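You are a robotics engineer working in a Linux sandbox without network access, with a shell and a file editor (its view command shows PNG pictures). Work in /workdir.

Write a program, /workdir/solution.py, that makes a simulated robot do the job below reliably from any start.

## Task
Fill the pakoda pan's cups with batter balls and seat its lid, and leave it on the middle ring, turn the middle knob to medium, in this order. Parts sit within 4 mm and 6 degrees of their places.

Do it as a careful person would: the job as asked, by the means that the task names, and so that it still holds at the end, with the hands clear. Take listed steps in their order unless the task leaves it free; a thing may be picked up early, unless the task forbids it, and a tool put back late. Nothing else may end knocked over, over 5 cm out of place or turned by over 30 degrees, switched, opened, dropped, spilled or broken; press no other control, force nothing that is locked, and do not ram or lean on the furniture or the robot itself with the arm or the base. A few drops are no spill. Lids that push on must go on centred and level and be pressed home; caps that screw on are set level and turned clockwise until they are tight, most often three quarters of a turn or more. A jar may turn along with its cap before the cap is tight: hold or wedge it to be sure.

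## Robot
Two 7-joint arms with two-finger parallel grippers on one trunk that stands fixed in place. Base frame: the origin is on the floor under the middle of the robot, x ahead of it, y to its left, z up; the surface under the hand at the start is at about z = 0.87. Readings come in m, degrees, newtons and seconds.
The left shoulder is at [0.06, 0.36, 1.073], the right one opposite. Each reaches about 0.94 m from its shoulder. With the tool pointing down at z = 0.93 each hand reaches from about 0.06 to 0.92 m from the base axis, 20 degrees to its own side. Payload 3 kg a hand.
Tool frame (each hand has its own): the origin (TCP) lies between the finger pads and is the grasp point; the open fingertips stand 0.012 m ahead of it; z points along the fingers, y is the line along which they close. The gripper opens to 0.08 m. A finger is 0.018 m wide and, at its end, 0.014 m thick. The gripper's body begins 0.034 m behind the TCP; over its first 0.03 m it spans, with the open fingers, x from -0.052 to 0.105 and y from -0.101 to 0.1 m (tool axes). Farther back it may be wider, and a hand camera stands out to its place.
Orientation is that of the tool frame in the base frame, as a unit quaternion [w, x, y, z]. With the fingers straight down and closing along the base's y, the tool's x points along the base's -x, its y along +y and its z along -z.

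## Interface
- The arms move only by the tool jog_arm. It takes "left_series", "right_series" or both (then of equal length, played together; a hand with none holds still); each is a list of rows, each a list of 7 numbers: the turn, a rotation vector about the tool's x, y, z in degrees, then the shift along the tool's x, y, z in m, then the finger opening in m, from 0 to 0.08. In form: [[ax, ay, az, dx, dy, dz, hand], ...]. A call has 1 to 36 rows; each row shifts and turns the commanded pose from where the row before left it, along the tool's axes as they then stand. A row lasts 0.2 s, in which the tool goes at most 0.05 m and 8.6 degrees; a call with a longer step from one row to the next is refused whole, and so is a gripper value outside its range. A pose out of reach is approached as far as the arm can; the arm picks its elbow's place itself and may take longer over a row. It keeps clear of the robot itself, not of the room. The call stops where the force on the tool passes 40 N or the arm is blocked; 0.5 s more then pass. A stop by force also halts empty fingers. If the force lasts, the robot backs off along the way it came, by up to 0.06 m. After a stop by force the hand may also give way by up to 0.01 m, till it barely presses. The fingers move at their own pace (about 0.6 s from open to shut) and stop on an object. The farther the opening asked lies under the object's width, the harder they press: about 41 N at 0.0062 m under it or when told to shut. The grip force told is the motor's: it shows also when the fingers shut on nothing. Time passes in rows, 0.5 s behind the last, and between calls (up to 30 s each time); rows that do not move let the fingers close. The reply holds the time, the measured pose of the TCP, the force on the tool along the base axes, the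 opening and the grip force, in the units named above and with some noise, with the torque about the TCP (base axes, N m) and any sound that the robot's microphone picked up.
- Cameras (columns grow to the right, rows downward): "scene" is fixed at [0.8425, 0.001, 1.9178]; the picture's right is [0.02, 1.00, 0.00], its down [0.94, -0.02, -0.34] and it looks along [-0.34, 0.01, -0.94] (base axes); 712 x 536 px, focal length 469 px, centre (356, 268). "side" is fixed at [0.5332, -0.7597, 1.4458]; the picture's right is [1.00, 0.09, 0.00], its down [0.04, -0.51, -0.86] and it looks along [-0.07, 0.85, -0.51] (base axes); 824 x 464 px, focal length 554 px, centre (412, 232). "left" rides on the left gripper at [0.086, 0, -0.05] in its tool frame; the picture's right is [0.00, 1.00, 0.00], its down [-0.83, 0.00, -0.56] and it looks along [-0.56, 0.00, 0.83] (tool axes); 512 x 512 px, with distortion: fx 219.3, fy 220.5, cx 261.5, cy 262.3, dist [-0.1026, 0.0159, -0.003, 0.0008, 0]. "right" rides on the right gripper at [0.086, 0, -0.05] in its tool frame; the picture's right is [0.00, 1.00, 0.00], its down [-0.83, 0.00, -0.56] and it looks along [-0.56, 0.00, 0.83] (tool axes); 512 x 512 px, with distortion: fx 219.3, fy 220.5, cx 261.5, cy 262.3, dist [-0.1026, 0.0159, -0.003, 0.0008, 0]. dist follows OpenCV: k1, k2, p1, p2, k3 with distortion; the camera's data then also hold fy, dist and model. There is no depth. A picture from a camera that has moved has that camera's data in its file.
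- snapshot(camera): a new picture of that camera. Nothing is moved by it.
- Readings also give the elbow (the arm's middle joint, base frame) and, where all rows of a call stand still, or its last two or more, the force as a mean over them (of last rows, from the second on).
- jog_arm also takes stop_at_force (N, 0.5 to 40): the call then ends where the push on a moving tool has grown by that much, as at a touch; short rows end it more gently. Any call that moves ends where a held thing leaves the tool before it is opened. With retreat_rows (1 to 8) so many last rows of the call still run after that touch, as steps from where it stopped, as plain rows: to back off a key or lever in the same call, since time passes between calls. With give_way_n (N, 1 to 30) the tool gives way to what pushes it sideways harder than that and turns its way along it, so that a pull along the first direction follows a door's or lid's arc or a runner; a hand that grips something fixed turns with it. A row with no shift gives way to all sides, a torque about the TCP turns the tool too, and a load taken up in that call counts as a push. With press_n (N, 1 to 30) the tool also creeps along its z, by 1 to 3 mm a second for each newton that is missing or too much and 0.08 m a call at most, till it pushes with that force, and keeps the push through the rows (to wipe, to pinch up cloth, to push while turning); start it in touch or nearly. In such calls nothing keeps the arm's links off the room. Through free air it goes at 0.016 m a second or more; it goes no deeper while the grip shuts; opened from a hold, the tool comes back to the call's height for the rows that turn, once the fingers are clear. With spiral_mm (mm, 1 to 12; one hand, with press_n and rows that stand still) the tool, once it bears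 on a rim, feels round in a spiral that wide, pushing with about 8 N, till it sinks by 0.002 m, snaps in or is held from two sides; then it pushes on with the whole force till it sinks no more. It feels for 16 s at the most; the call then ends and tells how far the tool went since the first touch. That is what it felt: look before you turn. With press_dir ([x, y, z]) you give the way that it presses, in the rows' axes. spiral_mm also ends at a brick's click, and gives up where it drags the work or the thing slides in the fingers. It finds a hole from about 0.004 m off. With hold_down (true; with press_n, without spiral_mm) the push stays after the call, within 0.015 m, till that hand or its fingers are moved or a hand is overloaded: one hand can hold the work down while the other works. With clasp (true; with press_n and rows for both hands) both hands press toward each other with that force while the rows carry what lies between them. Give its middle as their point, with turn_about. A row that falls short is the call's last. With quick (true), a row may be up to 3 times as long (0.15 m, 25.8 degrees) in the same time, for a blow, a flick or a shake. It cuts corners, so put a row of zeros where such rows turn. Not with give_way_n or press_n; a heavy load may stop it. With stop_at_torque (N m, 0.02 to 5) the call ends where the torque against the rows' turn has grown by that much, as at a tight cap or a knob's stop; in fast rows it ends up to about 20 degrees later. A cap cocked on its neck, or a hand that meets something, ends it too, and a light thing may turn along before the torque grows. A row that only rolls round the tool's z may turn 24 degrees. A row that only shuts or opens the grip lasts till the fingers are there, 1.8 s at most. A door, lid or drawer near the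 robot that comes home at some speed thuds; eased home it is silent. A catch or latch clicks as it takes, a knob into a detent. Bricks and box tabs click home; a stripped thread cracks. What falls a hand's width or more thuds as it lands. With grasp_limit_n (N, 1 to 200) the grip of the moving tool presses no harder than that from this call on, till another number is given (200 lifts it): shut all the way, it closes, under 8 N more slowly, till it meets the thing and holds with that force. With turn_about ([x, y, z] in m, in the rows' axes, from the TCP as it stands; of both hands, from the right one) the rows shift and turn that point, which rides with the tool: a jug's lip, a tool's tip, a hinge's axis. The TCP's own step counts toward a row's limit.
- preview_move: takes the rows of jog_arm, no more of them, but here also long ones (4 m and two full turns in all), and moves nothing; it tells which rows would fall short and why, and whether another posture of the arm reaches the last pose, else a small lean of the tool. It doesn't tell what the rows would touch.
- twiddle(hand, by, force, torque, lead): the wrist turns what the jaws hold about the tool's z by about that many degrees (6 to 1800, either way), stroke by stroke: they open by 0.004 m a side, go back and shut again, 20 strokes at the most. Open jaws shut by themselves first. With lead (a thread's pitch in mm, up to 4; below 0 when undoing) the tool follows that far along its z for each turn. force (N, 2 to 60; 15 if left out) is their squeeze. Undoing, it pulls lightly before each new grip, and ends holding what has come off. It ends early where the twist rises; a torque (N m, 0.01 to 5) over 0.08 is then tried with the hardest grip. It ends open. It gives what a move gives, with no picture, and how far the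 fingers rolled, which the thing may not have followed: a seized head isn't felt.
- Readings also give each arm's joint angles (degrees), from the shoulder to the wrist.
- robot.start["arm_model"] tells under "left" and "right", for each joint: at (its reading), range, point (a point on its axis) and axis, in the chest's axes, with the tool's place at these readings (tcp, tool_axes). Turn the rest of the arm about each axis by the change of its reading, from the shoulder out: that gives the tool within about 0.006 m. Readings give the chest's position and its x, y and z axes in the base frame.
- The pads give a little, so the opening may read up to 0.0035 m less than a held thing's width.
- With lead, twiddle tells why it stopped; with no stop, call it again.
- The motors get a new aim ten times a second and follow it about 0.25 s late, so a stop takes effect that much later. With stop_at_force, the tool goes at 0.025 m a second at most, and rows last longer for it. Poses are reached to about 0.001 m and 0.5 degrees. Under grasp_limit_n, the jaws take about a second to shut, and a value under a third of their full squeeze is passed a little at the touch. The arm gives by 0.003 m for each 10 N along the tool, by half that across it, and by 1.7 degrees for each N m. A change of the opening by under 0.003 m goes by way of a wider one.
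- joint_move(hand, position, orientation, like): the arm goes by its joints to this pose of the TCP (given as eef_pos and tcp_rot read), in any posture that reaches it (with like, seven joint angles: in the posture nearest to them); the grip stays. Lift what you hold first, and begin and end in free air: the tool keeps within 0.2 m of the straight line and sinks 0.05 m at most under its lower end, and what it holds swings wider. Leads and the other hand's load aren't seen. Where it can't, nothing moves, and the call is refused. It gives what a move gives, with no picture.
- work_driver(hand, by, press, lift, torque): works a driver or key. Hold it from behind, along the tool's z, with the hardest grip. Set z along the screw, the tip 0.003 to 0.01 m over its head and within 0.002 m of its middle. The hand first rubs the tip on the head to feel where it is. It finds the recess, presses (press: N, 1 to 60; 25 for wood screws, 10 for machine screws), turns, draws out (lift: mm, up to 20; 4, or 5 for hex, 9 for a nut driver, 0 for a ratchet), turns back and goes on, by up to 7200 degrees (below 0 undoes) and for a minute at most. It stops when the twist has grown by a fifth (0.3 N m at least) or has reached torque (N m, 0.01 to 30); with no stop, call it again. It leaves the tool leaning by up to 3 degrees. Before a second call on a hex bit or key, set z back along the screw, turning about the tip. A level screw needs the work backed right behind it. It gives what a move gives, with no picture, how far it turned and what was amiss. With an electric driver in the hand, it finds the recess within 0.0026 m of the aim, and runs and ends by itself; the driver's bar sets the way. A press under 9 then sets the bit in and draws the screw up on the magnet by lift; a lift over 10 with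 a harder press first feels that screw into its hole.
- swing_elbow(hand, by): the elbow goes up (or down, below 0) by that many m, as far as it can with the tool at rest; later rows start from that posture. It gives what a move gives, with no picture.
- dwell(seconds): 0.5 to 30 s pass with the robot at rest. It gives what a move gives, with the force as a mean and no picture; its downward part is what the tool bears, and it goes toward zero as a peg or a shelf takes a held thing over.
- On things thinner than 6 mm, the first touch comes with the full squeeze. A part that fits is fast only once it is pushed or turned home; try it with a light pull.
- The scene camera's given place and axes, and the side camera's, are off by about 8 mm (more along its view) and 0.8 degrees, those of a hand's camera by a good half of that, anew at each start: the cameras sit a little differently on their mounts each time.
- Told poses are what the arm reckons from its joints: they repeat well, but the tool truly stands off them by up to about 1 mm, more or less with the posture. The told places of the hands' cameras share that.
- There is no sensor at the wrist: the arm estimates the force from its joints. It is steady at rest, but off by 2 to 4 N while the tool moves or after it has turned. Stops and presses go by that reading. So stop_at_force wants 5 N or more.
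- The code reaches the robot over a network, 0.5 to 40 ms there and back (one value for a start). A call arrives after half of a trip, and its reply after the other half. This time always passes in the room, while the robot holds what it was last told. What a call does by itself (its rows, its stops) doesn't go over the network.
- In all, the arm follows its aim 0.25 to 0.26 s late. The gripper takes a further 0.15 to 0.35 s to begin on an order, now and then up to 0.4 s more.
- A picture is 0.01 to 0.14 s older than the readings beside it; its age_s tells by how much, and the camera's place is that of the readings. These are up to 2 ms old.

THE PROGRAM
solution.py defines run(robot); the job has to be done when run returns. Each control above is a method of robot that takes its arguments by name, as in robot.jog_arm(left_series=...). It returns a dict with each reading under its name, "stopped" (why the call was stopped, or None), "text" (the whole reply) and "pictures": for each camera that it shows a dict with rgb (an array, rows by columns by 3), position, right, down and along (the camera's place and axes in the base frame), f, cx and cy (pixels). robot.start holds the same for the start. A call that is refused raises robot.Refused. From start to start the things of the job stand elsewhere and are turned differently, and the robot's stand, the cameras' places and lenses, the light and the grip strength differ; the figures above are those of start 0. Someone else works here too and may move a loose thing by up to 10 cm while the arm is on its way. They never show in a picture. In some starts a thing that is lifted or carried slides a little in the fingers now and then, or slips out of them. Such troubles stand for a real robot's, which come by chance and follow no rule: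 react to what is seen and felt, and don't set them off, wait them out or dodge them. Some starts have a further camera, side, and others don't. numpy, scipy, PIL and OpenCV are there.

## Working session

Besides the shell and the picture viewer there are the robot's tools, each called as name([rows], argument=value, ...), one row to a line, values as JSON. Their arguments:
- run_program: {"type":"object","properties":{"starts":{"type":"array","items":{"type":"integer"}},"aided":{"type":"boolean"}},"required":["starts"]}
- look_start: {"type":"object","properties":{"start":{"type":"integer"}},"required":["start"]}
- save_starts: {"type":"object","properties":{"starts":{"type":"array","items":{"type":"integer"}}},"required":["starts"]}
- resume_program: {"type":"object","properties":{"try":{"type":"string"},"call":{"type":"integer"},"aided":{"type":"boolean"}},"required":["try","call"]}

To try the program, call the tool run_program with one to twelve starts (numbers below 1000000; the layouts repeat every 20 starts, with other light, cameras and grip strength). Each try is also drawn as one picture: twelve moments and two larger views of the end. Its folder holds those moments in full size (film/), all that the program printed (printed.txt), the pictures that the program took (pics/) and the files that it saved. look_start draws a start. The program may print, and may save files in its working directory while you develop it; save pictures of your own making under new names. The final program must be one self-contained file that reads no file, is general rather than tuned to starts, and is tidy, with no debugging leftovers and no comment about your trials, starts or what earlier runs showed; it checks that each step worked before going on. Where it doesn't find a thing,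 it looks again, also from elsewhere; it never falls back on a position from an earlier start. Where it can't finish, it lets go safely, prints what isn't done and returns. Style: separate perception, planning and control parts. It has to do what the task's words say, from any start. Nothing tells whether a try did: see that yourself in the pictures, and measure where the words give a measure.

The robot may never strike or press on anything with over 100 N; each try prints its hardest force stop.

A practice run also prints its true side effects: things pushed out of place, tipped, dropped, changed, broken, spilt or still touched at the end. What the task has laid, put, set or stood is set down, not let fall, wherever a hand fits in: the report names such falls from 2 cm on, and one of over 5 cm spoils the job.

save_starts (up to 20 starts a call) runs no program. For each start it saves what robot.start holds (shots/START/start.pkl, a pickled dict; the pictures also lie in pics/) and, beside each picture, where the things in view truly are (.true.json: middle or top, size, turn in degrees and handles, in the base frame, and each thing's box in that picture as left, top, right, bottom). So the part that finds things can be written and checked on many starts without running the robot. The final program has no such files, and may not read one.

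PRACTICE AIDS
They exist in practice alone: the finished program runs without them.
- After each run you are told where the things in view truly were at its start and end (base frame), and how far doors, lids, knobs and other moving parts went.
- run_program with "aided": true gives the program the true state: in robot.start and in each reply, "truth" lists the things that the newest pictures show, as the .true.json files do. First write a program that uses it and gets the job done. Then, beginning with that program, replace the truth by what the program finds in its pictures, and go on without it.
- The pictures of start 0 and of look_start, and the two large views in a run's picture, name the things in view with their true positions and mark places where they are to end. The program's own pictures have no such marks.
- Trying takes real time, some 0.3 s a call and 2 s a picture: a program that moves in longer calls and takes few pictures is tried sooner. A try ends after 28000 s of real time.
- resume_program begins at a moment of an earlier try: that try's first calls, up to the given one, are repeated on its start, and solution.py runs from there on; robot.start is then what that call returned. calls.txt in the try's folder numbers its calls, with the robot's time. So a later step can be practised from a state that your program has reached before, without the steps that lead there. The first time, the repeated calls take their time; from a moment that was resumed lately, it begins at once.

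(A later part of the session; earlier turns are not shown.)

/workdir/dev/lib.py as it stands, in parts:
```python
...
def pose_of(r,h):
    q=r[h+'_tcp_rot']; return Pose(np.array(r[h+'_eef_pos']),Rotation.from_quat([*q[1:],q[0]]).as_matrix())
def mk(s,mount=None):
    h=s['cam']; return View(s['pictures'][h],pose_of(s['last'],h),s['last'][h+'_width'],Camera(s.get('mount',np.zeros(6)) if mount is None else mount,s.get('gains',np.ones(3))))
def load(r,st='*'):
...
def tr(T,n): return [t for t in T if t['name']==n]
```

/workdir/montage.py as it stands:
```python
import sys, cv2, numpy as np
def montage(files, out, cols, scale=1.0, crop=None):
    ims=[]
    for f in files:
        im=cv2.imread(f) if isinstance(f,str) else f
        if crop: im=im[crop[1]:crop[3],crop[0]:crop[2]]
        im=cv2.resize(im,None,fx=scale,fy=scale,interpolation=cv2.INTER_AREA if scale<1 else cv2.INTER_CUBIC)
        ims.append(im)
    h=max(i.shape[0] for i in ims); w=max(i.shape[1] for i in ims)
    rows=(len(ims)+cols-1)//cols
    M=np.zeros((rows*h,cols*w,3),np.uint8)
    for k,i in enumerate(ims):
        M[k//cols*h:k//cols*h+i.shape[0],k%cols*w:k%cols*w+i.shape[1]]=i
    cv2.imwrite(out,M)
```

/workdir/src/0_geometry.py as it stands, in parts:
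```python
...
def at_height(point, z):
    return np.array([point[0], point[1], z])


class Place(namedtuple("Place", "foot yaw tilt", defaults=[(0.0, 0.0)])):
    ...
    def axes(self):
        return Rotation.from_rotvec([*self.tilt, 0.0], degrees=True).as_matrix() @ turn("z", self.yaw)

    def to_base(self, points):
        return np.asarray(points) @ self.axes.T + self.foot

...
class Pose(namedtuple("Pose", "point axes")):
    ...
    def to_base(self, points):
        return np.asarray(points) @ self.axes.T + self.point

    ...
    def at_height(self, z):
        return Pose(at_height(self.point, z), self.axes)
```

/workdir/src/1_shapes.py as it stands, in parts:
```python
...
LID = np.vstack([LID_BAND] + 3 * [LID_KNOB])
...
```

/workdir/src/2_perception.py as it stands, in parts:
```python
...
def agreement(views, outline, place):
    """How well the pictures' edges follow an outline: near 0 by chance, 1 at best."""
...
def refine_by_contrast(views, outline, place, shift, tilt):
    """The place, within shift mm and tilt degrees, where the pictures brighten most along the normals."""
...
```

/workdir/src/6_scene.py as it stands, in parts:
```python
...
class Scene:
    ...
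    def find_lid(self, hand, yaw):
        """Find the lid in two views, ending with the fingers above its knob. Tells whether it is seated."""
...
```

```bash
cd /workdir && cat src/5_control.py src/6_scene.py
```

```text
# ======================================================================================== control


class Failed(Exception):
    """A step could not be done."""


class Arms:
    """Moves the hands through poses and keeps the newest readings."""

    def __init__(self, robot):
        self.robot = robot
        self.readings = robot.start
        self.openings = {hand: min(self.width(hand), 0.08) for hand in SIDES}
        self.aims = {hand: self.pose(hand) for hand in SIDES}

    def pose(self, hand):
        w, x, y, z = self.readings[f"{hand}_tcp_rot"]
        return Pose(np.array(self.readings[f"{hand}_eef_pos"]), Rotation.from_quat([x, y, z, w]).as_matrix())

    def width(self, hand):
        return self.readings[f"{hand}_width"]

    def holds(self, hand, width, slack=0.006):
        return abs(self.width(hand) - width) < slack

    def grip(self, hands, opening, force=200):
        self.openings.update(dict.fromkeys(hands, opening))
        series = {f"{hand}_series": [[0.0] * 6 + [opening]] for hand in hands}
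        self.readings = self.robot.jog_arm(**series, grasp_limit_n=force)

    def move(self, paths, step=0.045, bound=False, **options):
        """Take each hand through its poses, together. Tells whether nothing stopped them.

        A free hand sets out from where it is; a bound one, which what it grips may have pulled
        aside, sets out from its last aim so that no strain builds up.
        """
        if not bound:
            self.aims.update({hand: self.pose(hand) for hand in paths})
        rows = self._rows(paths, step)
        for first in range(0, len(next(iter(rows.values()))), 36):
            series = {f"{hand}_series": rows[hand][first:first + 36] for hand in rows}
            self.readings = self.robot.jog_arm(**series, **options)
            if self.readings["stopped"] or "out of reach" in self.readings["text"]:
                self.aims.update({hand: self.pose(hand) for hand in paths})
                return False
        self.aims.update({hand: poses[-1] for hand, poses in paths.items()})
        return True

    def feel(self, paths, force=6):
        """Move slowly, stopping at a touch. Gives the distance that is left to go."""
        self.move(paths, step=0.005, stop_at_force=force)
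        return max(np.linalg.norm(self.pose(hand).point - poses[-1].point) for hand, poses in paths.items())

    def travel(self, hand, pose, z=TRAVEL_Z):
        """Go to a pose by way of a height that clears what stands about."""
        here = self.pose(hand)
        corners = [end.at_height(max(end.point[2], z)) for end in (here, pose)]
        path = [within_reach(hand, corner) for corner in corners] + [pose]
        if not self.move({hand: path}) and self.readings["stopped"]:
            raise Failed(f"the {hand} arm was stopped on its way: {self.readings['stopped']}")

    def carry(self, hand, pose):
        """Lift what the hand holds to the height of a pose, then go there gently."""
        here = self.pose(hand)
        return self.move({hand: [here.at_height(max(here.point[2], pose.point[2])), pose]}, step=0.023)

    def _rows(self, paths, step):
        """The rows along the paths: the point, the wrist's turn and the fingers' lean each go straight."""
        def coordinates(hand, pose):
            lean = Rotation.align_vectors([pose.axes[:, 2]], [-UP])[0]
            yaw = bearing(-lean.inv().apply(pose.axes[:, 0]))
            return [*pose.point, *lean.as_rotvec(degrees=True), wrap(yaw, about=-70 * SIDES[hand])]

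        corners = np.array([[coordinates(hand, pose) for pose in [self.aims[hand], *poses]]
                            for hand, poses in paths.items()])
        legs = np.diff(corners, axis=1)
        effort = np.maximum(np.linalg.norm(legs[..., :3], axis=2) / step, np.linalg.norm(legs[..., 3:], axis=2) / 7)
        counts = np.ceil(effort.max(axis=0)).astype(int).clip(1)
        rows = {}
        for hand, line in zip(paths, corners):
            stops = np.vstack([line[:1]] + [np.linspace(a, b, n + 1)[1:] for a, b, n in zip(line, line[1:], counts)])
            stops = np.vstack([stops, stops[-1], stops[-1]])
            turns = (Rotation.from_rotvec(stops[:, 3:6], degrees=True)
                     * Rotation.from_euler("z", stops[:, 6:], degrees=True) * Rotation.from_matrix(FINGERS_DOWN))
            rows[hand] = np.c_[(turns[:-1].inv() * turns[1:]).as_rotvec(degrees=True),
                               turns[:-1].inv().apply(np.diff(stops[:, :3], axis=0)),
                               np.full(len(stops) - 1, self.openings[hand])].tolist()
        return rows


# ======================================================================================== the job

ANY_HALF_TURN = np.arange(-90.0, 90.0, 3.0)
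LOOK_AROUND = np.array([[0, 0, 0], [0, 0.12, 0.03], [0, -0.12, 0.03], [0.08, 0, 0.06], [-0.08, 0, 0.06]])
MOVED_AT_MOST = 0.14

Sighting = namedtuple("Sighting", "point view pose")


class Scene:
    """Where the things are. It takes the hands' cameras to where they can find that out."""

    def __init__(self, robot, arms):
        self.robot, self.arms = robot, arms
        self.cameras = dict.fromkeys(SIDES, Camera())
        self.pan = self.lid = self.tray = self.knob = self.ring = self.frying_pan = None
        self.bare_hob = None
        self.empty_cups = []

    def look(self, hand, pose=None):
        if pose is not None:
            self.arms.travel(hand, within_reach(hand, pose))
        picture = self.robot.snapshot(camera=hand)["pictures"][hand]
        return View(picture, self.arms.pose(hand), self.arms.width(hand), self.cameras[hand])

    def search(self, name, hand, pose, finder):
        """What finder makes of the view from a pose, or else from the places around it."""
        for shift in LOOK_AROUND:
            found = finder(self.look(hand, pose.shifted(shift)))
            if found is not None:
                return found
        raise Failed(f"the {name} is nowhere to be seen")

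    def park(self, hand):
        y = 0.0 if self.tray is None else self.tray.foot[1]
        self.arms.travel(hand, Pose.down([0.42, SIDES[hand] * max(0.5, 0.42 + SIDES[hand] * y), 1.2]))

    def survey(self):
        self.park("right")
        overview = self.calibrate("left")
        self.lid = find([overview], LID, self.pan.foot, (0.25, 0.5))
        if self.lid is None:
            self.lid = self.search("lid", "left", self.overview("left"),
                                   lambda view: find_lid(view, self.pan.foot, (0.3, 0.6)))
        self.find_frying_pan()
        self.park("left")
        self.calibrate("right")
        counter = self.pan.foot - TRAY_FLOOR * UP
        self.tray = self.search("tray", "right", viewpoint("right", counter, 0.42, 0, -20),
                                lambda view: find([view], TRAY, counter, (0.1, 0.3), yaws_near(0, 45, 1), 0.005))

    @staticmethod
    def overview(hand):
        return Pose.down([0.45, 0.05 + 0.22 * SIDES[hand], COUNTER_Z + 0.33], lean=-15)

    def calibrate(self, hand):
        """Find the pan, and from several views of it the camera's mount error. Gives the widest view."""
        def from_afar(view):
            place = find_at_any_height(view, EMPTY_PAN, np.array([0.5, 0.05, COUNTER_Z]), (0.25, 0.5), ANY_HALF_TURN)
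            return place and ([view], [place])

        for _ in range(4):
            views, places = self.search("pan", hand, self.overview(hand), from_afar)
            for distance, yaw, lean in ((0.19, -40, -5), (0.16, 25, -34), (0.21, 60, 10), (0.18, 125, -10)):
                view = self.look(hand, viewpoint(hand, places[0].foot, distance, -SIDES[hand] * yaw, lean))
                place = find_at_any_height(view, EMPTY_PAN, places[0].foot, 0.03, yaws_near(places[0].yaw, 4))
                if place is None:
                    break
                views, places = [view] + views, [place] + places
            else:
                mount, pan = calibrate(views, EMPTY_PAN, places)
                if all(agreement([view], EMPTY_PAN, pan) > 0.6 for view in views):
                    self.cameras[hand], self.pan = Camera(mount, colour_gains(views, pan)), pan
                    return views[-1]
        raise Failed(f"the views of the {hand} camera don't agree on where the pan is")

    def find_frying_pan(self):
        """Look over the hob for the frying pan that the hands have to keep clear of, if there is one."""
        hob = self.pan.foot + [0.35, 0.15, RING_HEIGHT - TRAY_FLOOR]
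        try:
            self.frying_pan = self.search("frying pan", "left", viewpoint("left", hob, 0.40, 0, -10),
                                          lambda view: find_frying_pan(view, hob, (0.2, 0.35)))
        except Failed:
            self.frying_pan = None

    def find_pan(self, hand, outline=PAN):
        """Find the pan anew from above. Gives the view."""
        def finder(view):
            pan = (find([view], outline, self.pan.foot, 0.006, yaws_near(self.pan.yaw, 4), least=0.65)
                   or find_at_any_height(view, outline, self.pan.foot, MOVED_AT_MOST, yaws_near(self.pan.yaw, 90, 3)))
            return pan and (pan, view)

        for _ in range(3):
            before = self.pan.foot
            self.pan, view = self.search("pan", hand, viewpoint(hand, before, 0.23, -20 * SIDES[hand], -25), finder)
            if apart(self.pan.foot, before) < 0.03:
                break
        return view

    def find_empty_cups(self, hand):
        view = self.find_pan(hand)
        self.empty_cups = empty_cups(view, self.pan)
        return self.empty_cups

    def track_pan(self, view):
        """Whether a close view shows the pan where it was; its place is then brought up to date."""
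        pan = find([view], PAN, self.pan.foot, 0.006, yaws_near(self.pan.yaw, 2), least=0.4)
        self.pan = pan or self.pan
        return pan is not None

    def loose_balls(self, view):
        """The batter balls on and about the tray that sit in no cup."""
        def loose(ball):
            seats = self.pan.to_base(CUP_SEATS)
            in_pan = view.at_level(ball, seats[0, 2])
            if apart(in_pan, self.pan.foot) < PAN_RADIUS:
                in_cup = apart(np.delete(seats, self.empty_cups, axis=0), in_pan) < 0.018
                return shows_batter(view, self.pan, in_pan) and not in_cup.any()
            frying = self.frying_pan
            if frying and apart(view.at_level(ball, frying.foot[2] + 0.02), frying.foot) < FRYING_PAN_RADIUS:
                return False
            return beyond_tray(ball, self.tray) < 0.25 and ball[0] > self.tray.foot[0] - 0.2

        return [ball for ball in find_balls(view, resting_height(self.tray.foot, self.tray)) if loose(ball)]

    def find_loose_balls(self, hand):
        spot = self.tray.to_base([0, 0.25 * SIDES[hand], 0])
        balls = self.search("next batter ball", hand, viewpoint(hand, spot, 0.34, 0, -22),
                            lambda view: self.loose_balls(view) or None)
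        return sorted(balls, key=lambda ball: apart(ball, self.pan.foot))

    def find_lid(self, hand, yaw):
        """Find the lid in two views, ending with the fingers above its knob. Tells whether it is seated."""
        def finder(view):
            lid = find_lid(view, at_height(self.lid.foot, self.pan.foot[2]), 2 * MOVED_AT_MOST)
            return lid and (lid, view)

        for _ in range(5):
            before = self.lid.foot
            self.lid, above = self.search("lid", hand, camera_over(hand, before, 0.27, yaw), finder)
            if apart(self.lid.foot, before) > 0.04:
                continue
            views = [above, self.look(hand, from_above(hand, self.lid.foot + (LID_HEIGHT + 0.04) * UP, yaw))]
            lid = refine_by_contrast(views, LID, self.lid, shift=15, tilt=14)
            if all(agreement([view], LID, lid) > 0.45 for view in views):
                self.lid = lid
                pan = find(views, PAN, at_height(lid.foot, self.pan.foot[2]), 0.01, yaws_near(self.pan.yaw, 90, 3))
                self.pan = pan or self.pan
                return pan is not None and lid_is_seated(views, pan)
        raise Failed("the views of the lid don't agree")

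    def find_ring(self, hand):
        """The middle ring: the top of the wire support over the big burner."""
        def finder(view):
            burner = find([view], BURNER, hob, 0.2, least=0.55)
            return burner and Sighting(burner.foot, view, self.arms.pose(hand))

        hob = self.tray.foot + [0.42, 0.0, RING_HEIGHT]
        for _ in range(2):
            self.bare_hob = self.search("middle ring", hand, viewpoint(hand, hob, 0.33, -30 * SIDES[hand], -15), finder)
            self.ring = self.bare_hob.point
            if apart(self.ring, hob) < 0.07:
                break
            hob = self.ring

    def find_pan_on_hob(self, hand):
        """Find the pan, and the ring under it anew, from where the bare ring was seen. Gives the view."""
        def finder(view):
            pan = find([view], COVERED_PAN, self.ring, MOVED_AT_MOST, yaws_near(self.pan.yaw, 90, 3), least=0.4)
            return pan and (pan, view)

        self.pan, view = self.search("pan with its lid", hand, self.bare_hob.pose, finder)
        self.ring = self.bare_hob.point + support_shift(self.bare_hob.view, view, self.bare_hob.point)
        return view

    def find_knob(self, hand):
        """The middle one of the hob's five knobs."""
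        panel = self.tray.foot + [0.18, -0.2, PANEL_HEIGHT]
        self.knob = self.search("row of knobs", hand, viewpoint(hand, panel, 0.32, 0, -25),
                                lambda view: find_middle_knob(view, panel, (0.12, 0.25)))

    def read_knob(self, hand):
        """How far the knob is turned from off; its place is measured closely on the way."""
        def finder(view):
            knob = find([view], KNOB, self.knob.foot, 0.008, (self.knob.yaw,), cell=0.001)
            pointer = knob and read_pointer(view, knob)
            return None if pointer is None else (knob, pointer)

        pose = camera_over(hand, self.knob.foot, 0.15, 0)
        self.knob, pointer = self.search("knob's pointer", hand, pose, finder)
        return wrap(pointer - self.knob.yaw - 90, about=90)
```

```bash
cd /workdir && cat src/7_job.py; cat dev/mkx.sh; cat dev/ed.py; cat dev/lib.py
```

```text
MEDIUM = 130.0
LID_OPENING, HANDLE_OPENING, KNOB_OPENING = 0.06, 0.064, 0.048


class Cook:
    """The steps of the job. Each looks before it acts, checks what came of it and tries again."""

    def __init__(self, robot):
        self.arms = Arms(robot)
        self.scene = Scene(robot, self.arms)

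    # ---- batter balls

    def fill_cups(self, hand="right"):
        scene = self.scene
        for _ in range(14):
            if not scene.find_empty_cups(hand):
                return scene.park(hand)
            for ball in scene.find_loose_balls(hand):
                if scene.empty_cups and self.pick_ball(hand, ball) and not self.place_ball(hand):
                    break
        raise Failed("some cups are still empty")

    def pick_ball(self, hand, expected):
        arms, scene = self.arms, self.scene
        arms.openings[hand] = BALL_OPENING
        for _ in range(4):
            above = scene.look(hand, camera_over(hand, expected, 0.215, -20 * SIDES[hand]))
            loose = sorted(scene.loose_balls(above), key=lambda ball: apart(ball, expected))
            if not loose:
                return False
            moved, expected = apart(loose[0], expected), loose[0]
            if moved > 0.04:
                continue
            others = [ball for ball in find_balls(above, expected[2]) if apart(ball, expected) > 0.01]
            grasp = ball_grasp(hand, expected, others, scene)
            arms.move({hand: [grasp.shifted(0.055 * UP)]})
            ball = triangulate_ball(above, expected, scene.look(hand), scene.tray)
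            if ball is None:
                continue
            grasp = ball_grasp(hand, ball, others, scene)
            if arms.feel({hand: [grasp.shifted(0.03 * UP), grasp]}) < 0.005:
                arms.grip([hand], 0.0, force=10)
                if arms.holds(hand, BALL_WIDTH, slack=0.008):
                    return True
                arms.grip([hand], BALL_OPENING)
        return False

    def place_ball(self, hand):
        """Carry the held ball low over the pan and set it into an empty cup."""
        arms, scene = self.arms, self.scene
        grasp, carry_z = arms.aims[hand], scene.pan.foot[2] + 0.067
        for _ in range(4):
            yaw = cup_yaw(hand, scene.pan, scene.empty_cups[0])
            lookout = Pose.down(at_height(scene.pan.foot + 0.05 * heading(yaw), carry_z), yaw)
            if not (arms.carry(hand, lookout) and arms.holds(hand, BALL_WIDTH, slack=0.012)):
                return False
            if scene.track_pan(scene.look(hand)):
                break
            if not scene.find_empty_cups(hand):
                raise Failed("no cup is free for the ball in the hand")
        else:
            raise Failed("the pan isn't to be seen under the ball")
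        release = ball_release(hand, grasp, scene.pan, scene.empty_cups.pop(0))
        if not arms.move({hand: [release.at_height(carry_z)]}):
            return False
        arms.feel({hand: [release]})
        held = arms.holds(hand, BALL_WIDTH, slack=0.012)
        if held:
            arms.grip([hand], BALL_RELEASE)
        arms.move({hand: [release.at_height(carry_z)]}, step=0.016)
        return held

    # ---- lid

    def seat_lid(self, hand="left"):
        yaw = 30 * SIDES[hand]
        for _ in range(7):
            self.arms.openings[hand] = LID_OPENING
            if self.scene.find_lid(hand, yaw):
                return
            if self.pick_lid(hand, yaw):
                self.put_lid(hand, yaw)
        raise Failed("the lid doesn't sit on the pan")

    def pick_lid(self, hand, yaw):
        grasp = lid_grasp(self.scene.lid, yaw)
        if self.arms.feel({hand: [grasp.shifted(-0.03 * grasp.axes[:, 2]), grasp]}) > 0.004:
            return False
        self.arms.grip([hand], 0.0)
        if self.arms.holds(hand, 2 * LID_KNOB_RADIUS):
            return True
        self.arms.grip([hand], LID_OPENING)
        return False

    def put_lid(self, hand, yaw):
        """Carry the held lid low to the pan, see both in one view and press the lid home."""
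        arms, scene = self.arms, self.scene
        carry_z = scene.pan.foot[2] + 0.048 + LID_GRIP
        for _ in range(4):
            lookout = Pose.down(at_height(scene.pan.foot + [0, 0.06 * SIDES[hand], 0], carry_z), yaw)
            arms.carry(hand, lookout)
            if not arms.holds(hand, 2 * LID_KNOB_RADIUS):
                return
            view = scene.look(hand)
            if scene.track_pan(view):
                break
            scene.find_pan(hand)
        else:
            raise Failed("the pan isn't to be seen under the lid")
        here = arms.pose(hand)
        held = refine_by_contrast([view], LID_BAND, Place(here.point - LID_GRIP * UP, 0.0), shift=12, tilt=0)
        held = refine([view], LID_BAND, held, reaches=(2, 2))
        scene.lid = Place(scene.pan.foot + PAN_PLATE * UP, 0.0)
        home = Pose.down(here.point + scene.lid.foot - held.foot - 0.0005 * UP, yaw)
        if arms.move({hand: [home.at_height(carry_z)]}, step=0.02):
            arms.feel({hand: [home]}, force=9)
        arms.grip([hand], LID_OPENING)

    # ---- pan

    def move_pan(self):
        scene = self.scene
        scene.find_frying_pan()
        scene.park("left")
        scene.find_ring("right")
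        carry = plan_carry(scene.ring, scene.frying_pan)
        if carry is None:
            raise Failed("the hands can't bring the pan to the middle ring")
        for _ in range(8):
            view = scene.find_pan("right", COVERED_PAN)
            scene.pan = Place(scene.pan.foot, wrap(scene.pan.yaw, 180))
            if not lid_is_seated([view], scene.pan):
                scene.park("right")
                self.seat_lid()
            elif abs(scene.pan.yaw) > 20:
                self.square_pan()
            elif self.carry_pan(carry):
                scene.park("left")
                return self.centre_pan("right")
            scene.park("left")
        raise Failed("the hands get no lasting hold of the pan's handles")

    def take_handles(self, holds):
        arms, pan = self.arms, self.scene.pan
        for hold in reversed(holds):
            arms.openings[hold.hand] = HANDLE_OPENING
            arms.travel(hold.hand, within_reach(hold.hand, handle_approach(hold, pan, 0.075)))
        ways_down = {hold.hand: [handle_approach(hold, pan, HANDLE_CLEAR), handle_grasp(hold, pan)] for hold in holds}
        if arms.feel(ways_down, force=9) > 0.004:
            return False
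        arms.grip([hold.hand for hold in holds], 0.0)
        if all(arms.holds(hold.hand, HANDLE_WIDTH, slack=0.004) for hold in holds):
            return True
        self.leave_handles(holds)
        return False

    def leave_handles(self, holds):
        arms = self.arms
        arms.grip([hold.hand for hold in holds], HANDLE_OPENING)
        arms.move({hold.hand: [handle_approach(hold, held_pan(hold, arms.pose(hold.hand)), HANDLE_CLEAR)]
                   for hold in holds}, step=0.01)

    def firm_holds(self, holds):
        return [hold for hold in holds if self.arms.holds(hold.hand, HANDLE_WIDTH)]

    def lead_pan(self, holds, places, step):
        """Take the held pan through places, in legs short enough to keep the hands on its handles."""
        stops = []
        for start, end in zip([self.scene.pan, *places], places):
            shares = np.linspace(0, 1, 2 + int(abs(end.yaw - start.yaw) / 4))[1:]
            stops += [Place(start.foot + share * (end.foot - start.foot), start.yaw + share * (end.yaw - start.yaw))
                      for share in shares]
        paths = {hold.hand: [handle_grasp(hold, stop) for stop in stops] for hold in holds}
        arrived = self.arms.move(paths, step=step, bound=True)
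        self.scene.pan = held_pan(holds[0], self.arms.aims[holds[0].hand])
        return arrived and len(self.firm_holds(holds)) == len(holds)

    def square_pan(self):
        """Turn the pan where it stands, by its nearer handle, till each hand has a handle on its side."""
        pan = self.scene.pan
        hand, other = ("left", "right") if pan.yaw > 0 else ("right", "left")
        holds = [Hold(hand, 10, 0)]
        self.scene.park(other)
        if self.take_handles(holds):
            self.lead_pan(holds, [Place(pan.foot, 0.0)], step=0.004)
            self.leave_handles(holds)

    def carry_pan(self, carry):
        """Tells whether the pan came to the hob. If it slips over the tray, it is set down there."""
        arms, scene, holds = self.arms, self.scene, carry.holds
        start, route = scene.pan, plan_route(carry, scene.pan, scene.frying_pan)
        if route is None:
            raise Failed("the frying pan leaves no way to the middle ring")
        if not self.take_handles(holds):
            return False
        for _ in range(4):
            if self.lead_pan(holds, [stop for stop in route if stop.foot[0] > scene.pan.foot[0] - 0.005], step=0.012):
                self.lead_pan(holds, [carry.landing], step=0.002)
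                self.leave_handles(holds)
                return True
            if scene.pan.foot[0] < start.foot[0] + 0.015 or not self.regain_handle(holds):
                break
        for hold in self.firm_holds(holds):
            scene.pan = held_pan(hold, arms.pose(hold.hand))
        scene.pan = scene.pan._replace(foot=at_height(scene.pan.foot, start.foot[2]))
        ways_down = {hold.hand: [handle_grasp(hold, scene.pan)] for hold in self.firm_holds(holds)}
        if ways_down:
            arms.feel(ways_down, force=14)
        self.leave_handles(holds)
        return False

    def regain_handle(self, holds):
        """Feel for a handle that has slipped and sunk, take it again and lift the pan level."""
        arms, pan = self.arms, self.scene.pan
        if len(self.firm_holds(holds)) != 1:
            return False
        lost, firm = sorted(holds, key=self.firm_holds(holds).count)

        def arc(*droops):
            return {lost.hand: [sunken_grasp(lost, firm, pan, droop) for droop in droops]}

        arms.grip([lost.hand], 0.08)
        arms.move(arc(-8), step=0.01)
        arms.grip([lost.hand], 0.01)
        arms.feel(arc(0, 8, 16, 24))
        touch = min(np.arange(-8, 24, 0.25), key=lambda droop: abs(
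            sunken_grasp(lost, firm, pan, droop).point[2] - arms.pose(lost.hand).point[2]))
        arms.move(arc(touch - 1.5), step=0.01)
        arms.grip([lost.hand], 0.08)
        arms.feel(arc(touch + 5.5), force=9)
        arms.grip([lost.hand], 0.0)
        return lost in self.firm_holds(holds) and arms.move(arc(touch / 2 + 2.75, 0), step=0.005)

    def centre_pan(self, hand, allowances=(0.0015, 0.0018, 0.002, 0.0025, 0.003, 0.0035)):
        """Slide the pan by one handle till a picture shows it on the ring's middle."""
        scene = self.scene
        for allowed in allowances:
            view = scene.find_pan_on_hob(hand)
            if not lid_is_seated([view], scene.pan):
                raise Failed("the lid has left its seat")
            if apart(scene.pan.foot, scene.ring) < allowed:
                return
            slide = plan_slide(hand, scene.pan, scene.ring, scene.frying_pan)
            if slide is None:
                break
            hold, goal = slide
            if self.take_handles([hold]):
                far = apart(scene.pan.foot, goal.foot) > 0.02
                path = [nose_up(handle_grasp(hold, place), place) for place in (scene.pan, goal) if far]
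                self.arms.move({hand: path + [handle_grasp(hold, goal)]}, step=0.002, bound=True)
                scene.pan = goal
                self.leave_handles([hold])
        raise Failed("the pan stands off the ring's middle")

    # ---- knob

    def set_knob(self, hand="right"):
        arms, scene = self.arms, self.scene
        arms.openings[hand] = KNOB_OPENING
        scene.find_knob(hand)
        for _ in range(5):
            missing = MEDIUM - scene.read_knob(hand)
            if abs(missing) < 3:
                return
            point = scene.knob.foot + 0.021 * UP
            yaw = wrap(scene.knob.yaw + MEDIUM - missing + 115, 180, about=-missing / 2)
            arms.move({hand: [Pose.down(point + lift * UP, yaw) for lift in (0.064, 0.03)]})
            if arms.feel({hand: [Pose.down(point, yaw)]}) < 0.004:
                arms.grip([hand], 0.0, force=15)
                if arms.holds(hand, 2 * KNOB_RADIUS):
                    arms.move({hand: [Pose.down(point, yaw + missing)]}, bound=True)
                arms.grip([hand], KNOB_OPENING)
        raise Failed("the knob doesn't point to medium")

    # ---- the end

    def check_pan(self):
        self.centre_pan("right", allowances=(0.004, 0.002, 0.0025, 0.003, 0.0035))

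    def withdraw(self):
        """Set down whatever the hands still hold, and take them away."""
        arms = self.arms
        laden = [hand for hand in SIDES if arms.openings[hand] == 0 and arms.width(hand) > 0.005]
        if laden:
            arms.feel({hand: [arms.pose(hand).at_height(COUNTER_Z + 0.025)] for hand in laden}, force=9)
        for hand in laden:
            arms.grip([hand], min(arms.width(hand) + 0.012, 0.08))
        for hand in SIDES:
            self.scene.park(hand)


def run(robot):
    cook = Cook(robot)
    steps = [("finding the things", cook.scene.survey),
             ("filling the cups with batter balls", cook.fill_cups),
             ("seating the lid", cook.seat_lid),
             ("setting the pan on the middle ring", cook.move_pan),
             ("turning the middle knob to medium", cook.set_knob),
             ("seeing that the pan still stands on the ring", cook.check_pan)]
    for index, (_, step) in enumerate(steps):
        try:
            step()
        except (Failed, robot.Refused) as reason:
            print(f"Not done: {', '.join(name for name, _ in steps[index:])} ({reason}).")
            break
    try:
        cook.withdraw()
    except (Failed, robot.Refused) as reason:
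        print(f"Not done: taking the hands clear ({reason}).")
#!/bin/bash
cd /workdir; (echo; echo "PLAN=$1"; cat dev/x21.py) > dev/x21p.py; ./build.sh dev/x21p.py
import glob
def ed(n,*pairs):
    f=glob.glob('/workdir/src/%d_*.py'%n)[0]; s=open(f).read()
    for a,b in zip(pairs[::2],pairs[1::2]):
        if isinstance(a,tuple):
            i=s.index(a[0]); j=s.index(a[1],i) if a[1] else len(s); s=s[:i]+b+s[j:]
        else:
            assert s.count(a)==1,(s.count(a),a); s=s.replace(a,b)
    open(f,'w').write(s)
import glob,pickle,sys,json,time
sys.path.insert(0,'/workdir')
for _f in sorted(glob.glob('/workdir/src/[0-9]_*.py')): exec(compile(open(_f).read(),_f,'exec'))
from montage import montage
np.set_printoptions(precision=4, suppress=True, linewidth=170)
def pose_of(r,h):
    q=r[h+'_tcp_rot']; return Pose(np.array(r[h+'_eef_pos']),Rotation.from_quat([*q[1:],q[0]]).as_matrix())
def mk(s,mount=None):
    h=s['cam']; return View(s['pictures'][h],pose_of(s['last'],h),s['last'][h+'_width'],Camera(s.get('mount',np.zeros(6)) if mount is None else mount,s.get('gains',np.ones(3))))
def load(r,st='*'):
    S=pickle.load(open(glob.glob('/workdir/runs/%03d_*%s/shots.pkl'%(r,'' if st=='*' else 'start%d'%st))[0],'rb'))
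    for s in S:
        p=s['pictures'][s['cam']]
        if p['rgb'].ndim<3: p['rgb']=cv2.imdecode(p['rgb'],1)
    if 'gains' not in S[0]:
        c=[s for s in S if s['cam']=='right' and 'calibrate' in s['tag']][-4:]
        t=tr(c[0]['truth'],'pakoda pan')[0]; m=[s for s in S if s['cam']=='right'][-1]['mount']
        g=colour_gains([mk(s,m) for s in c],Place(np.array(t['centre'])-0.014*UP,t['yaw']+90))
        for s in S:
            if s['cam']=='right': s['gains']=g
    return S
def draw(v,items=(),k=2,text=''):
    im=v.rgb.copy(); im[~v.clear]=im[~v.clear]*[1,.6,.6]
    im=cv2.resize(np.clip(im,0,255).astype(np.uint8)[...,::-1],None,fx=k,fy=k,interpolation=cv2.INTER_CUBIC)
    for o,p in items:
        for u in v.project(p.to_base(o[:,:3])): cv2.circle(im,tuple(np.round(u*k+(k-1)/2).astype(int)),1,(0,255,0),-1)
    cv2.putText(im,text,(5,25),0,.8,(0,0,255),2)
    return im
def tr(T,n): return [t for t in T if t['name']==n]
```

```bash
cd /workdir && cat dev/x21.py dev/record.py dev/t20.py dev/t29.py dev/t12.py dev/lg.sh; ls runs | tail -30
```

```text
# self-made faults, chosen by layout
_LAY={0:(.389,.096),1:(.461,.067),3:(.457,.115),4:(.451,.056),5:(.406,.013),7:(.414,-.003),8:(.359,.198),9:(.356,.014),10:(.404,.113),11:(.343,.08),12:(.449,.058),15:(.363,.145),16:(.364,.159),17:(.399,.12),19:(.458,.121)}
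# (tag end, nth call, hands, share of rows)
_PLAN=PLAN
_run0=_run
def _run(robot):
    p=[t for t in robot.truth if t['name']=='pakoda pan'][0]['centre']
    lay=min(_LAY,key=lambda k:apart(p[:2],_LAY[k])); plan=list(_PLAN[lay]); seen={}
    jog=robot.r.jog_arm
    class R:
        snapshot=robot.r.snapshot
        @staticmethod
        def jog_arm(**k):
            tag=_who(); seen[tag]=seen.get(tag,0)+1
            for f in plan:
                if tag.endswith(f[0]+'/jog_arm') and seen[tag]==f[1]:
                    plan.remove(f); L('FAULT',f)
                    for h in SIDES:
                        if h+'_series' in k:
                            rows=[list(r) for r in k[h+'_series']]; n=int(f[3]*(len(rows)-2)); rows=(rows+[[0.]*7 for _ in range(6)])[:n+5]
                            if h[0] in f[2]:
                                for r in rows[n:n+3]: r[6]=min(.08,robot.last[h+'_width']+.016)
                            k[h+'_series']=rows[:36]
                    o=dict(jog(**k)); o['stopped']='the held thing left the tool (self-made)'; return o
            return jog(**k)
    robot.r=R
    def lie(cls,name,nth,shift,yaw):
        f=getattr(cls,name); c=[0]
        def w(self,*a,**k):
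            c[0]+=1
            if c[0]==nth: L('FAULT',name); self.scene.pan=Place(self.scene.pan.foot+[*shift,0],self.scene.pan.yaw+yaw)
            return f(self,*a,**k)
        setattr(cls,name,w)
    for f in plan:
        if f[0]=='lie': lie(Cook,*f[1:])
    _run0(robot)


# ---- development wrapper (not part of the final program)
import pickle, sys, traceback
np.set_printoptions(precision=4, suppress=True, linewidth=170)
_run = run
_LOG = open("log.txt", "w")
def L(*a): print(*a, file=_LOG, flush=True)
def _who():
    f = sys._getframe(2); n = []
    while f:
        if f.f_code.co_name not in ("<listcomp>", "<lambda>", "run", "look", "search", "move", "w", "<module>"): n.append(f.f_code.co_name)
        if f.f_code.co_name == "run": break
        f = f.f_back
    return "/".join(n[::-1])
class Rec:
    def __init__(s, r): s.r = r; s.start = r.start; s.Refused = r.Refused; s.last = r.start; s.shots = []; s.truth = r.start.get("truth", []); s.n = 0
    def jog_arm(s, **k):
        o = s.last = s.r.jog_arm(**k); s.n += 1
        for h in ("left", "right"):
            if h + "_series" in k:
                L(s.n, "%.1f" % o["t"], _who(), h, len(k[h + "_series"]), o[h + "_eef_pos"], "F", o[h + "_force"], "w", o[h + "_width"], o[h + "_grasp_force"])
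        if "_pan" in _who() and "travel" not in _who(): L("      ", [(t["name"][-4:], t.get("centre") or t.get("top"), t["yaw"], t.get("tilt")) for t in o.get("truth", []) if t["name"] in ("middle ring", "pakoda pan", "glass lid")])
        ex = {a: b for a, b in o.items() if not a.startswith(("left_", "right_", "left j", "right j", "chest", "text", "truth", "pic")) and a != "t" and b is not None}
        if ex: L("  !!", s.n, _who(), ex)
        return o
    def snapshot(s, camera):
        o = s.r.snapshot(camera=camera); s.n += 1; s.truth = o.get("truth", [])
        d = dict(o); d.update(cam=camera, tag=_who(), n=s.n, mount=_cook[0].scene.cameras[camera].mount, gains=_cook[0].scene.cameras[camera].gains, last={k: v for k, v in s.last.items() if k not in ("pictures", "truth")})
        d["pictures"] = {camera: dict(o["pictures"][camera])}
        d["pictures"][camera]["rgb"] = cv2.imencode(".png", d["pictures"][camera]["rgb"])[1]
        L(s.n, "PIC", len(s.shots), d["tag"]); s.shots.append(d)
        return {"pictures": o["pictures"]}
_cook = []
def _err(name, p, foot=True):
    c = [t for t in _rec.truth if t["name"] == name]
    if not c: return ""
    g = lambda t: np.array(t.get("pivot") or t.get("top") or (t["centre"][:2] + [t["foot_top_z"][0]] if foot else t["centre"]))
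    t = min(c, key=lambda t: apart(g(t), p))
    return "err %s yaw %s tilt %s" % (((p - g(t)) * 1000).round(1), t.get("yaw", t.get("now")), t.get("tilt"))
def _wrap(name, show):
    f = globals()[name]
    def w(*a, **k):
        o = f(*a, **k); L("   ", name, show(o, *a)); return o
    globals()[name] = w
_NAMES = dict(PAN="pakoda pan", EMPTY_PAN="pakoda pan", COVERED_PAN="pakoda pan", PAN_BODY="pakoda pan", LID="glass lid", LID_BAND="glass lid", KNOB="middle knob", KNOB_ROW="middle knob", BURNER="middle ring", TRAY="", FRYING_PAN="")
def _show_refine(o, views, outline, *a):
    n = [k for k in _NAMES if globals().get(k) is outline] or ["?"]
    return "%s %s %.1f %s %s" % (n[0], o.foot, o.yaw, [round(float(agreement([v], outline, o)), 2) for v in views], _err(_NAMES.get(n[0]), o.foot))
_wrap("refine", _show_refine); _wrap("refine_by_contrast", lambda o, *a: _show_refine(o, *a) + " est %s" % np.round(o.tilt, 1))
_wrap("calibrate", lambda o, views, *a: "%s %s %s %.1f %s %s" % ((o[0][:3] * 1000).round(1), np.degrees(o[0][3:]).round(2), o[1].foot, o[1].yaw, _err("pakoda pan", o[1].foot), [round(float(agreement([v], EMPTY_PAN, o[1])), 2) for v in views]))
_wrap("triangulate_ball", lambda o, *a: o if o is None else "%s %s" % (o, _err("batter ball", o, False)))
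_wrap("read_pointer", lambda o, v, k: "%s %s" % (o and wrap(o - 90, about=90), _err("middle knob", k.foot)))
for _n in ("empty_cups", "plan_carry", "plan_slide", "find_frying_pan", "support_shift", "lid_is_seated"): _wrap(_n, lambda o, *a: o)
_init = Cook.__init__
def _init2(self, robot): _init(self, robot); _cook.append(self)
Cook.__init__ = _init2
def run(robot):
    global _rec
    _rec = Rec(robot)
    try: _run(_rec)
    except Exception: traceback.print_exc(file=sys.stdout)
    pickle.dump(_rec.shots, open("shots.pkl", "wb"))
    print("calls", _rec.n, "pictures", len(_rec.shots), "t", _rec.last["t"])
    print("".join([l[:130].rstrip() + "\n" for l in open("log.txt") if "!!" in l][:4]), end="")
from lib import *
import sys
R=eval(sys.argv[1])
allr=[]
for r,st in R:
    S=load(r,st)
    for i,s in enumerate(S):
        if s['tag'].endswith('place_ball'):
            P=pose_of(s['last'],'right')
            B=tr(s['truth'],'batter ball')
            k=int(np.argmin([np.linalg.norm(np.array(b['centre'])-P.point) for b in B]))
            inh=(np.array(B[k]['centre'])-P.point)@P.axes*1000
            nx=S[i+1]; B2=tr(nx['truth'],'batter ball'); pan=tr(nx['truth'],'pakoda pan')
            if len(B2)!=len(B) or not pan: print('skip'); continue
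            pan=Place(np.array(pan[0]['centre'])-0.014*UP,pan[0]['yaw']+90)
            seats=pan.to_base(CUP_SEATS); b=np.array(B2[k]['centre'])
            c=apart(seats,b).argmin(); off=(b-seats[c])@P.axes*1000
            print(r,st,i,'inhand',inh.round(1),'tilt',B[k]['tilt'],'w',s['last']['right_width'],'end',off.round(1),'%.1f'%np.hypot(*off[:2]),B2[k]['tilt'])
            allr.append([*inh,*off])
A=np.array(allr); A=A[np.hypot(A[:,3],A[:,4])<4.5]; print(A.mean(0),A.std(0)); print(np.corrcoef(A.T).round(2))
from lib import *
rng=np.random.default_rng(0); seen=set()
for st in range(20):
    T=json.load(open(glob.glob('/workdir/shots/%d/pics/*scene*.true.json'%st)[0])); T=T if isinstance(T,list) else T.get('things',T)
    ring0=np.array(tr(T,'middle ring')[0]['top']); p0=np.array(tr(T,'pakoda pan')[0]['centre'])-.014*UP
    out=[]
    for k in range(12):
        ring=ring0+rng.normal(0,.002,3)*[1,1,.3]; fp=Place(ring0+[-.108,.2445,-.001]+rng.normal(0,.003,3)*[1,1,.2],-113.5+rng.normal(0,1))
        p=Place(p0+[rng.uniform(-.02,.02),rng.uniform(-.1,.1),0],rng.uniform(-20,20))
        c=plan_carry(ring,fp); r=plan_route(c,p,fp)
        out.append(r and int(1000*(r[2].foot-c.landing.foot)[2]+.5))
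    print(st,ring0[:2],[h[1:] for h in c.holds],(c.landing.foot-ring)[:2],c.landing.yaw,out)
L,R=Hold('left',0,0),Hold('right',20,0); P=Place(np.zeros(3),0.)
for a,b in((L,R),(R,L)): print([sunken_grasp(a,b,P,d).point for d in (-8,0,16)])
from lib import *
from t11 import pairs
for k,V,t,p in pairs(eval(sys.argv[1])):
    c=np.array(t['centre']); t0=time.time()
    r=find_lid(V[0],at_height(c+[.02,.03,0],0.874),0.28)
    pl=refine_by_contrast(V,LID,r,15,14)
    print(k,t['tilt'],((pl.to_base([0,0,0.03])-c)*1000).round(1),np.round(pl.tilt,1),[round(float(agreement([v],LID,pl)),2) for v in V],end=' ')
    pan=find(V,PAN,at_height(pl.foot,0.874),0.01,yaws_near(0,90,3))
    if pan:
        b=find(V,LID_BAND,pan.foot+PAN_PLATE*UP,0.006,cell=0.001,least=0)
        print('pan %.2f band %.2f off %.1f'%(agreement(V,PAN,pan),agreement(V,LID_BAND,b),1000*apart(b.foot,pan.foot)),lid_is_seated(V,pan),end='')
    print(' t %.1f'%(time.time()-t0))
#!/bin/bash
# lg.sh run start from to [width]
awk -v a=$3 -v b=$4 '$1+0==a&&$0!~/^ /{p=1} $1+0==b&&$0!~/^ /{exit} p' /workdir/runs/0$1_start$2/log.txt | sed 's/move_pan\///; s/fill_cups\///; s/seat_lid\///; s/(.ring[^)]*), //' | cut -c1-${5:-150}
013_start4
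013_start6
013_start7
014_start10
014_start11
014_start17
014_start4
014_start5
014_start7
014_start8
014_start9
015_start1
015_start12
015_start13
015_start14
015_start16
015_start18
015_start19
015_start2
015_start20
015_start31
016_start16
017_start1
017_start10
017_start12
017_start15
017_start16
017_start4
017_start7
017_start9
```

```bash
cd /workdir/dev && cat t11.py | head -30; time python3 t12.py "[(17,4),(17,1),(17,7),(15,2)]" 2>&1 | cut -c1-170
```

```text
from lib import *
def pairs(runs):
    for r,st in runs:
        S=load(r,st); I=[i for i,s in enumerate(S) if 'sight_lid' in s['tag']]
        for i in I:
            if i+1 in I and abs(pose_of(S[i+1]['last'],'left').axes[2,2])>0.99 and abs(pose_of(S[i]['last'],'left').axes[2,2])<0.99:
                yield (r,st,i),[mk(S[i]),mk(S[i+1])],tr(S[i]['truth'],'glass lid')[0],(tr(S[i]['truth'],'pakoda pan') or [None])[0]
if __name__=='__main__':
  for k,V,t,p in pairs([(8,1),(11,0),(11,17)]):
    c=np.array(t['centre']); on=c[2]>0.92
    print(k,t['centre'],t['tilt'],end=' ')
    for B in (np.vstack([circle(0.0888,0.0105),circle(0.0829,0.0105)]),np.vstack([circle(0.0888,0.0095),circle(0.0829,0.0105)]),circle(0.0829,0.0105)):
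        B2=np.vstack([circle(0.0888,0.0105),circle(0.0829,0.0105)])
        pl=scan(V[:1],B2,at_height(c,0.895 if on else 0.874)+[.003,.002,0],0.02,cell=0.001)
        pl=refine(V[:1],B,pl,'xy')
        pl=refine(V,B,pl,'xyzab',reaches=(3,3,2,2,2,2))
        print('|',((pl.to_base([0,0,0.03])-c)*1000).round(1),'%.1f'%np.hypot(*pl.tilt),[round(float(agreement([v],B,pl)),2) for v in V],end='')
    print()
real	0m2.253s
user	0m2.229s
sys	0m0.135s
```

```bash
cd /workdir/dev && time python3 t29.py
```

```text
0 [0.844 0.104] [(-10, 5), (20, 9)] [ 0. -0.] -5 [20, 20, 20, 20, 20, 20, 20, 20, 20, 20, 20, 70]
1 [0.894 0.054] [(0, 13), (20, 5)] [-0.035 -0.02 ] -5 [20, 40, 25, 35, 35, 30, 35, 30, 35, 35, 40, 25]
2 [0.844 0.104] [(-10, 5), (20, 5)] [-0.01  -0.005] -5 [20, 20, 20, 20, 25, 20, 20, 20, 20, 20, 20, 20]
3 [0.894 0.054] [(-10, 13), (20, 0)] [-0.045 -0.01 ] -10 [25, 20, 20, 35, 25, 25, 30, 35, 30, 30, 35, 40]
4 [0.894 0.054] [(0, 13), (20, 5)] [-0.035 -0.015] -5 [25, 20, 25, 20, 35, 40, 35, 35, 35, 35, 20, 25]
5 [0.844 0.004] [(0, 5), (20, 5)] [-0.01 -0.  ] 5 [25, 25, 30, 25, 30, 25, 25, 25, 25, 25, 30, 25]
6 [ 0.844 -0.046] [(0, 9), (20, 9)] [ 0. -0.] 10 [35, 35, 45, 40, 35, 40, 25, 40, 35, 30, 40, 35]
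7 [ 0.844 -0.046] [(-10, 13), (20, 0)] [-0.03  -0.015] 0 [40, 40, 25, 35, 35, 35, 35, 30, 30, 35, 30, 35]
8 [0.794 0.154] [(0, 0), (20, 0)] [ 0. -0.] -5 [25, 25, 20, 25, 25, 25, 25, 25, 25, 25, 25, 25]
9 [0.794 0.004] [(0, 0), (20, 0)] [ 0. -0.] 0 [25, 20, 25, 25, 25, 25, 25, 20, 25, 25, 25, 25]
10 [0.844 0.104] [(-10, 5), (20, 5)] [-0.005 -0.005] -5 [20, 20, 20, 20, 20, 20, 20, 20, 20, 20, 20, 20]
11 [0.794 0.054] [(0, 0), (20, 0)] [ 0. -0.] 0 [95, 95, 25, 95, 20, 25, 20, 95, 95, 95, 25, 95]
12 [0.894 0.054] [(-10, 13), (20, 0)] [-0.05 -0.02] -10 [35, 20, 35, 25, 25, 30, 35, 35, 30, 35, 35, 35]
13 [0.844 0.054] [(0, 5), (20, 5)] [-0.005 -0.005] 0 [25, 25, 20, 20, 25, 25, 25, 20, 20, 20, 20, 25]
14 [ 0.844 -0.046] [(-10, 13), (20, 0)] [-0.015 -0.005] 5 [40, 40, 30, 40, 35, 35, 40, 35, 40, 40, 35, 35]
15 [0.794 0.104] [(0, 0), (20, 0)] [ 0. -0.] 0 [20, 20, 25, 25, 20, 25, 25, 25, 25, 25, 25, 25]
16 [0.794 0.104] [(0, 0), (20, 0)] [ 0. -0.] 0 [20, 25, 25, 25, 25, 25, 25, 25, 25, 25, 25, 25]
17 [0.844 0.104] [(-10, 5), (20, 5)] [-0.005 -0.005] -5 [20, 20, 20, 20, 20, 20, 20, 20, 20, 25, 20, 20]
18 [0.844 0.104] [(-10, 5), (20, 5)] [-0.01  -0.005] -5 [20, 20, 25, 20, 20, 20, 20, 20, 20, 20, 20, 20]
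19 [0.894 0.104] [(-10, 13), (20, 5)] [-0.035 -0.025] -10 [20, 20, 25, 20, 20, 25, 20, 20, 25, 20, 20, 20]
[array([-0.    ,  0.1078,  0.0526]), array([0.    , 0.11  , 0.0211]), array([-0.    ,  0.1013, -0.0414])]
[array([-0.    , -0.1145,  0.0524]), array([-0.    , -0.1167,  0.0208]), array([-0.    , -0.1078, -0.0417])]
real	2m15.986s
user	2m4.232s
sys	0m11.160s
```

```bash
cd /workdir/dev && cat > t30.py <<'E'
from lib import *
for st in range(20):
    T=json.load(open(glob.glob('/workdir/shots/%d/pics/*scene*.true.json'%st)[0])); T=T if isinstance(T,list) else T.get('things',T)
    if st==0: print([t['name'] for t in T])
    tray=[t for t in T if 'tray' in t['name']]
    print(st,tr(T,'middle ring')[0]['top'],tr(T,'pakoda pan')[0]['centre'],tr(T,'pakoda pan')[0]['yaw'],[(t['centre'],t['yaw']) for t in tray])
E
python3 t30.py; cat > t31.py <<'E'
from lib import *
for r,st in eval(sys.argv[1]):
    S=load(r,st); I=[i for i,s in enumerate(S) if 'find_lid' in s['tag']]
    for i in I:
        if abs(pose_of(S[i]['last'],'left').axes[2,2])>0.99: continue
        V=[mk(S[i])]; t=tr(S[i]['truth'],'glass lid')
        if not t: continue
        t=t[0]; c=np.array(t['centre']); t0=time.time()
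        r0=find_lid(V[0],at_height(c+[.02,.03,0],0.874),0.28)
        print((r,st,i),t['tilt'],r0 and ((r0.to_base([0,0,0.03])-c)*1000).round(1),end=' ')
        if r0 and i+1 in I and abs(pose_of(S[i+1]['last'],'left').axes[2,2])>0.99:
            V.append(mk(S[i+1]))
            pl=refine_by_contrast(V,LID,r0,15,14)
            print(((pl.to_base([0,0,0.03])-c)*1000).round(1),np.round(pl.tilt,1),[round(float(agreement([v],LID,pl)),2) for v in V],end=' ')
        print(' t %.1f'%(time.time()-t0))
E
python3 t31.py "[(17,4),(17,1),(17,7),(17,10),(15,2),(15,13)]"
```

```text
['middle ring', 'pakoda pan', 'batter ball', 'batter ball', 'batter ball', 'batter ball', 'batter ball', 'batter ball', 'batter ball', 'glass lid', 'middle knob', 'pakoda', 'frying pan', 'pakoda', 'pakoda', 'pakoda']
0 [0.844, 0.104, 0.916] [0.389, 0.096, 0.888] -177.0 []
1 [0.894, 0.054, 0.916] [0.461, 0.067, 0.888] -90.0 []
2 [0.844, 0.104, 0.916] [0.405, 0.104, 0.888] -90.0 []
3 [0.894, 0.054, 0.916] [0.457, 0.115, 0.888] -90.0 [([0.457, 0.115, 0.876], -90.0)]
4 [0.894, 0.054, 0.916] [0.451, 0.056, 0.888] -90.0 []
5 [0.844, 0.004, 0.916] [0.406, 0.013, 0.888] -91.0 []
6 [0.844, -0.046, 0.916] [0.408, -0.039, 0.888] -91.0 []
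7 [0.844, -0.046, 0.916] [0.414, -0.003, 0.888] -89.0 []
8 [0.794, 0.154, 0.916] [0.359, 0.198, 0.888] -89.0 []
9 [0.794, 0.004, 0.916] [0.356, 0.014, 0.888] -89.0 []
10 [0.844, 0.104, 0.916] [0.404, 0.113, 0.888] -88.0 [([0.404, 0.113, 0.876], -88.0)]
11 [0.794, 0.054, 0.916] [0.343, 0.08, 0.888] -91.0 []
12 [0.894, 0.054, 0.916] [0.449, 0.058, 0.888] -90.0 []
13 [0.844, 0.054, 0.916] [0.416, 0.103, 0.888] -90.0 [([0.416, 0.103, 0.876], -90.0)]
14 [0.844, -0.046, 0.916] [0.408, -0.039, 0.888] -89.0 []
15 [0.794, 0.104, 0.916] [0.363, 0.145, 0.888] -91.0 []
16 [0.794, 0.104, 0.916] [0.364, 0.159, 0.888] -91.0 []
17 [0.844, 0.104, 0.916] [0.399, 0.12, 0.888] 84.0 [([0.39, 0.116, 0.876], -90.0)]
18 [0.844, 0.104, 0.916] [0.405, 0.104, 0.888] -90.0 []
19 [0.894, 0.104, 0.916] [0.458, 0.121, 0.888] -91.0 []
(17, 4, 40) 0 [-0.7 -0.7 -2.1] [-1.4 -0.3 -1.6] [ 0.4 -0.7] [0.78, 0.76]  t 2.4
(17, 4, 42) 11 [ 0.7 -2.4 14.9]  t 0.7
(17, 4, 43) 11 [  0.2 -10.7  -9.9]  t 0.7
(17, 4, 44) 11 [  0.5   3.7 -17.3] [-2.   0.5 -4.9] [-12.9   5.6] [0.61, 0.4]  t 1.5
(17, 4, 46) 11 [  0.6   5.  -19.1] [-2.1  0.4 -5. ] [-13.    5.7] [0.57, 0.4]  t 2.1
(17, 4, 48) 11 [  0.6   4.5 -17.4] [-2.1  0.7 -5. ] [-12.9   5.8] [0.59, 0.4]  t 1.9
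(17, 1, 37) 0 [ 1.4  1.1 -0.3] [ 0.8  0.6 -0.3] [ 0.6 -0.2] [0.78, 0.79]  t 1.4
(17, 1, 39) 0 [ 0.4  0.9 -1.5] [ 0.2  1.2 -1.1] [ 0.5 -0.8] [0.82, 0.77]  t 1.5
(17, 1, 42) 0 [4.1 0.3 7.4] [-0.4 -0.7 -0.9] [ 1.  -1.8] [0.83, 0.79]  t 1.1
(17, 7, 40) 0 [ 0.3  0.7 -1.7] [-0.   0.5 -1. ] [ 0.1 -0.5] [0.78, 0.8]  t 1.3
(17, 7, 42) 14 [  0.4  -4.  -12.7]  t 0.6
(17, 7, 43) 14 [ -0.8 -12.9  -5.2] [ 1.5 -1.3  1.1] [-11.2   1.3] [0.72, 0.54]  t 1.1
(17, 7, 45) 14 [ 0.3 -9.8 -0.7] [-1.3 -0.2  0.5] [-11.1  -2.2] [0.76, 0.6]  t 1.3
(17, 7, 48) 0 [ 1.4 -2.4  7.4] [-1.2 -0.2 -1.4] [ 0.2 -1.2] [0.81, 0.82]  t 1.4
(17, 10, 39) 0 [ 0.4 -0.3 -1.2] [ 0.1 -0.1  0.9] [0.6 0.2] [0.76, 0.73]  t 1.4
(17, 10, 42) 0 [ 2.6 -2.9  8.2] [-0.9 -1.  -0.8] [ 0.1 -1.4] [0.81, 0.84]  t 1.3
(15, 2, 44) 0 [-1.3  0.8 -1.6] [-1.3  0.3 -0.8] [ 0.6 -0.4] [0.82, 0.75]  t 1.5
(15, 2, 47) 0 [-0.8  0.3  0.4] [-2.   0.4 -0.9] [ 0.  -1.4] [0.79, 0.79]  t 1.8
(15, 13, 47) 0 [-1.8  0.6 -1.3] [-2.   0.  -1.5] [ 0.6 -0.1] [0.87, 0.78]  t 1.8
(15, 13, 50) 0 [-3.2 -0.4  6.4] [-1.6  1.  -1.6] [-0.3 -1.2] [0.77, 0.84]  t 1.6
```

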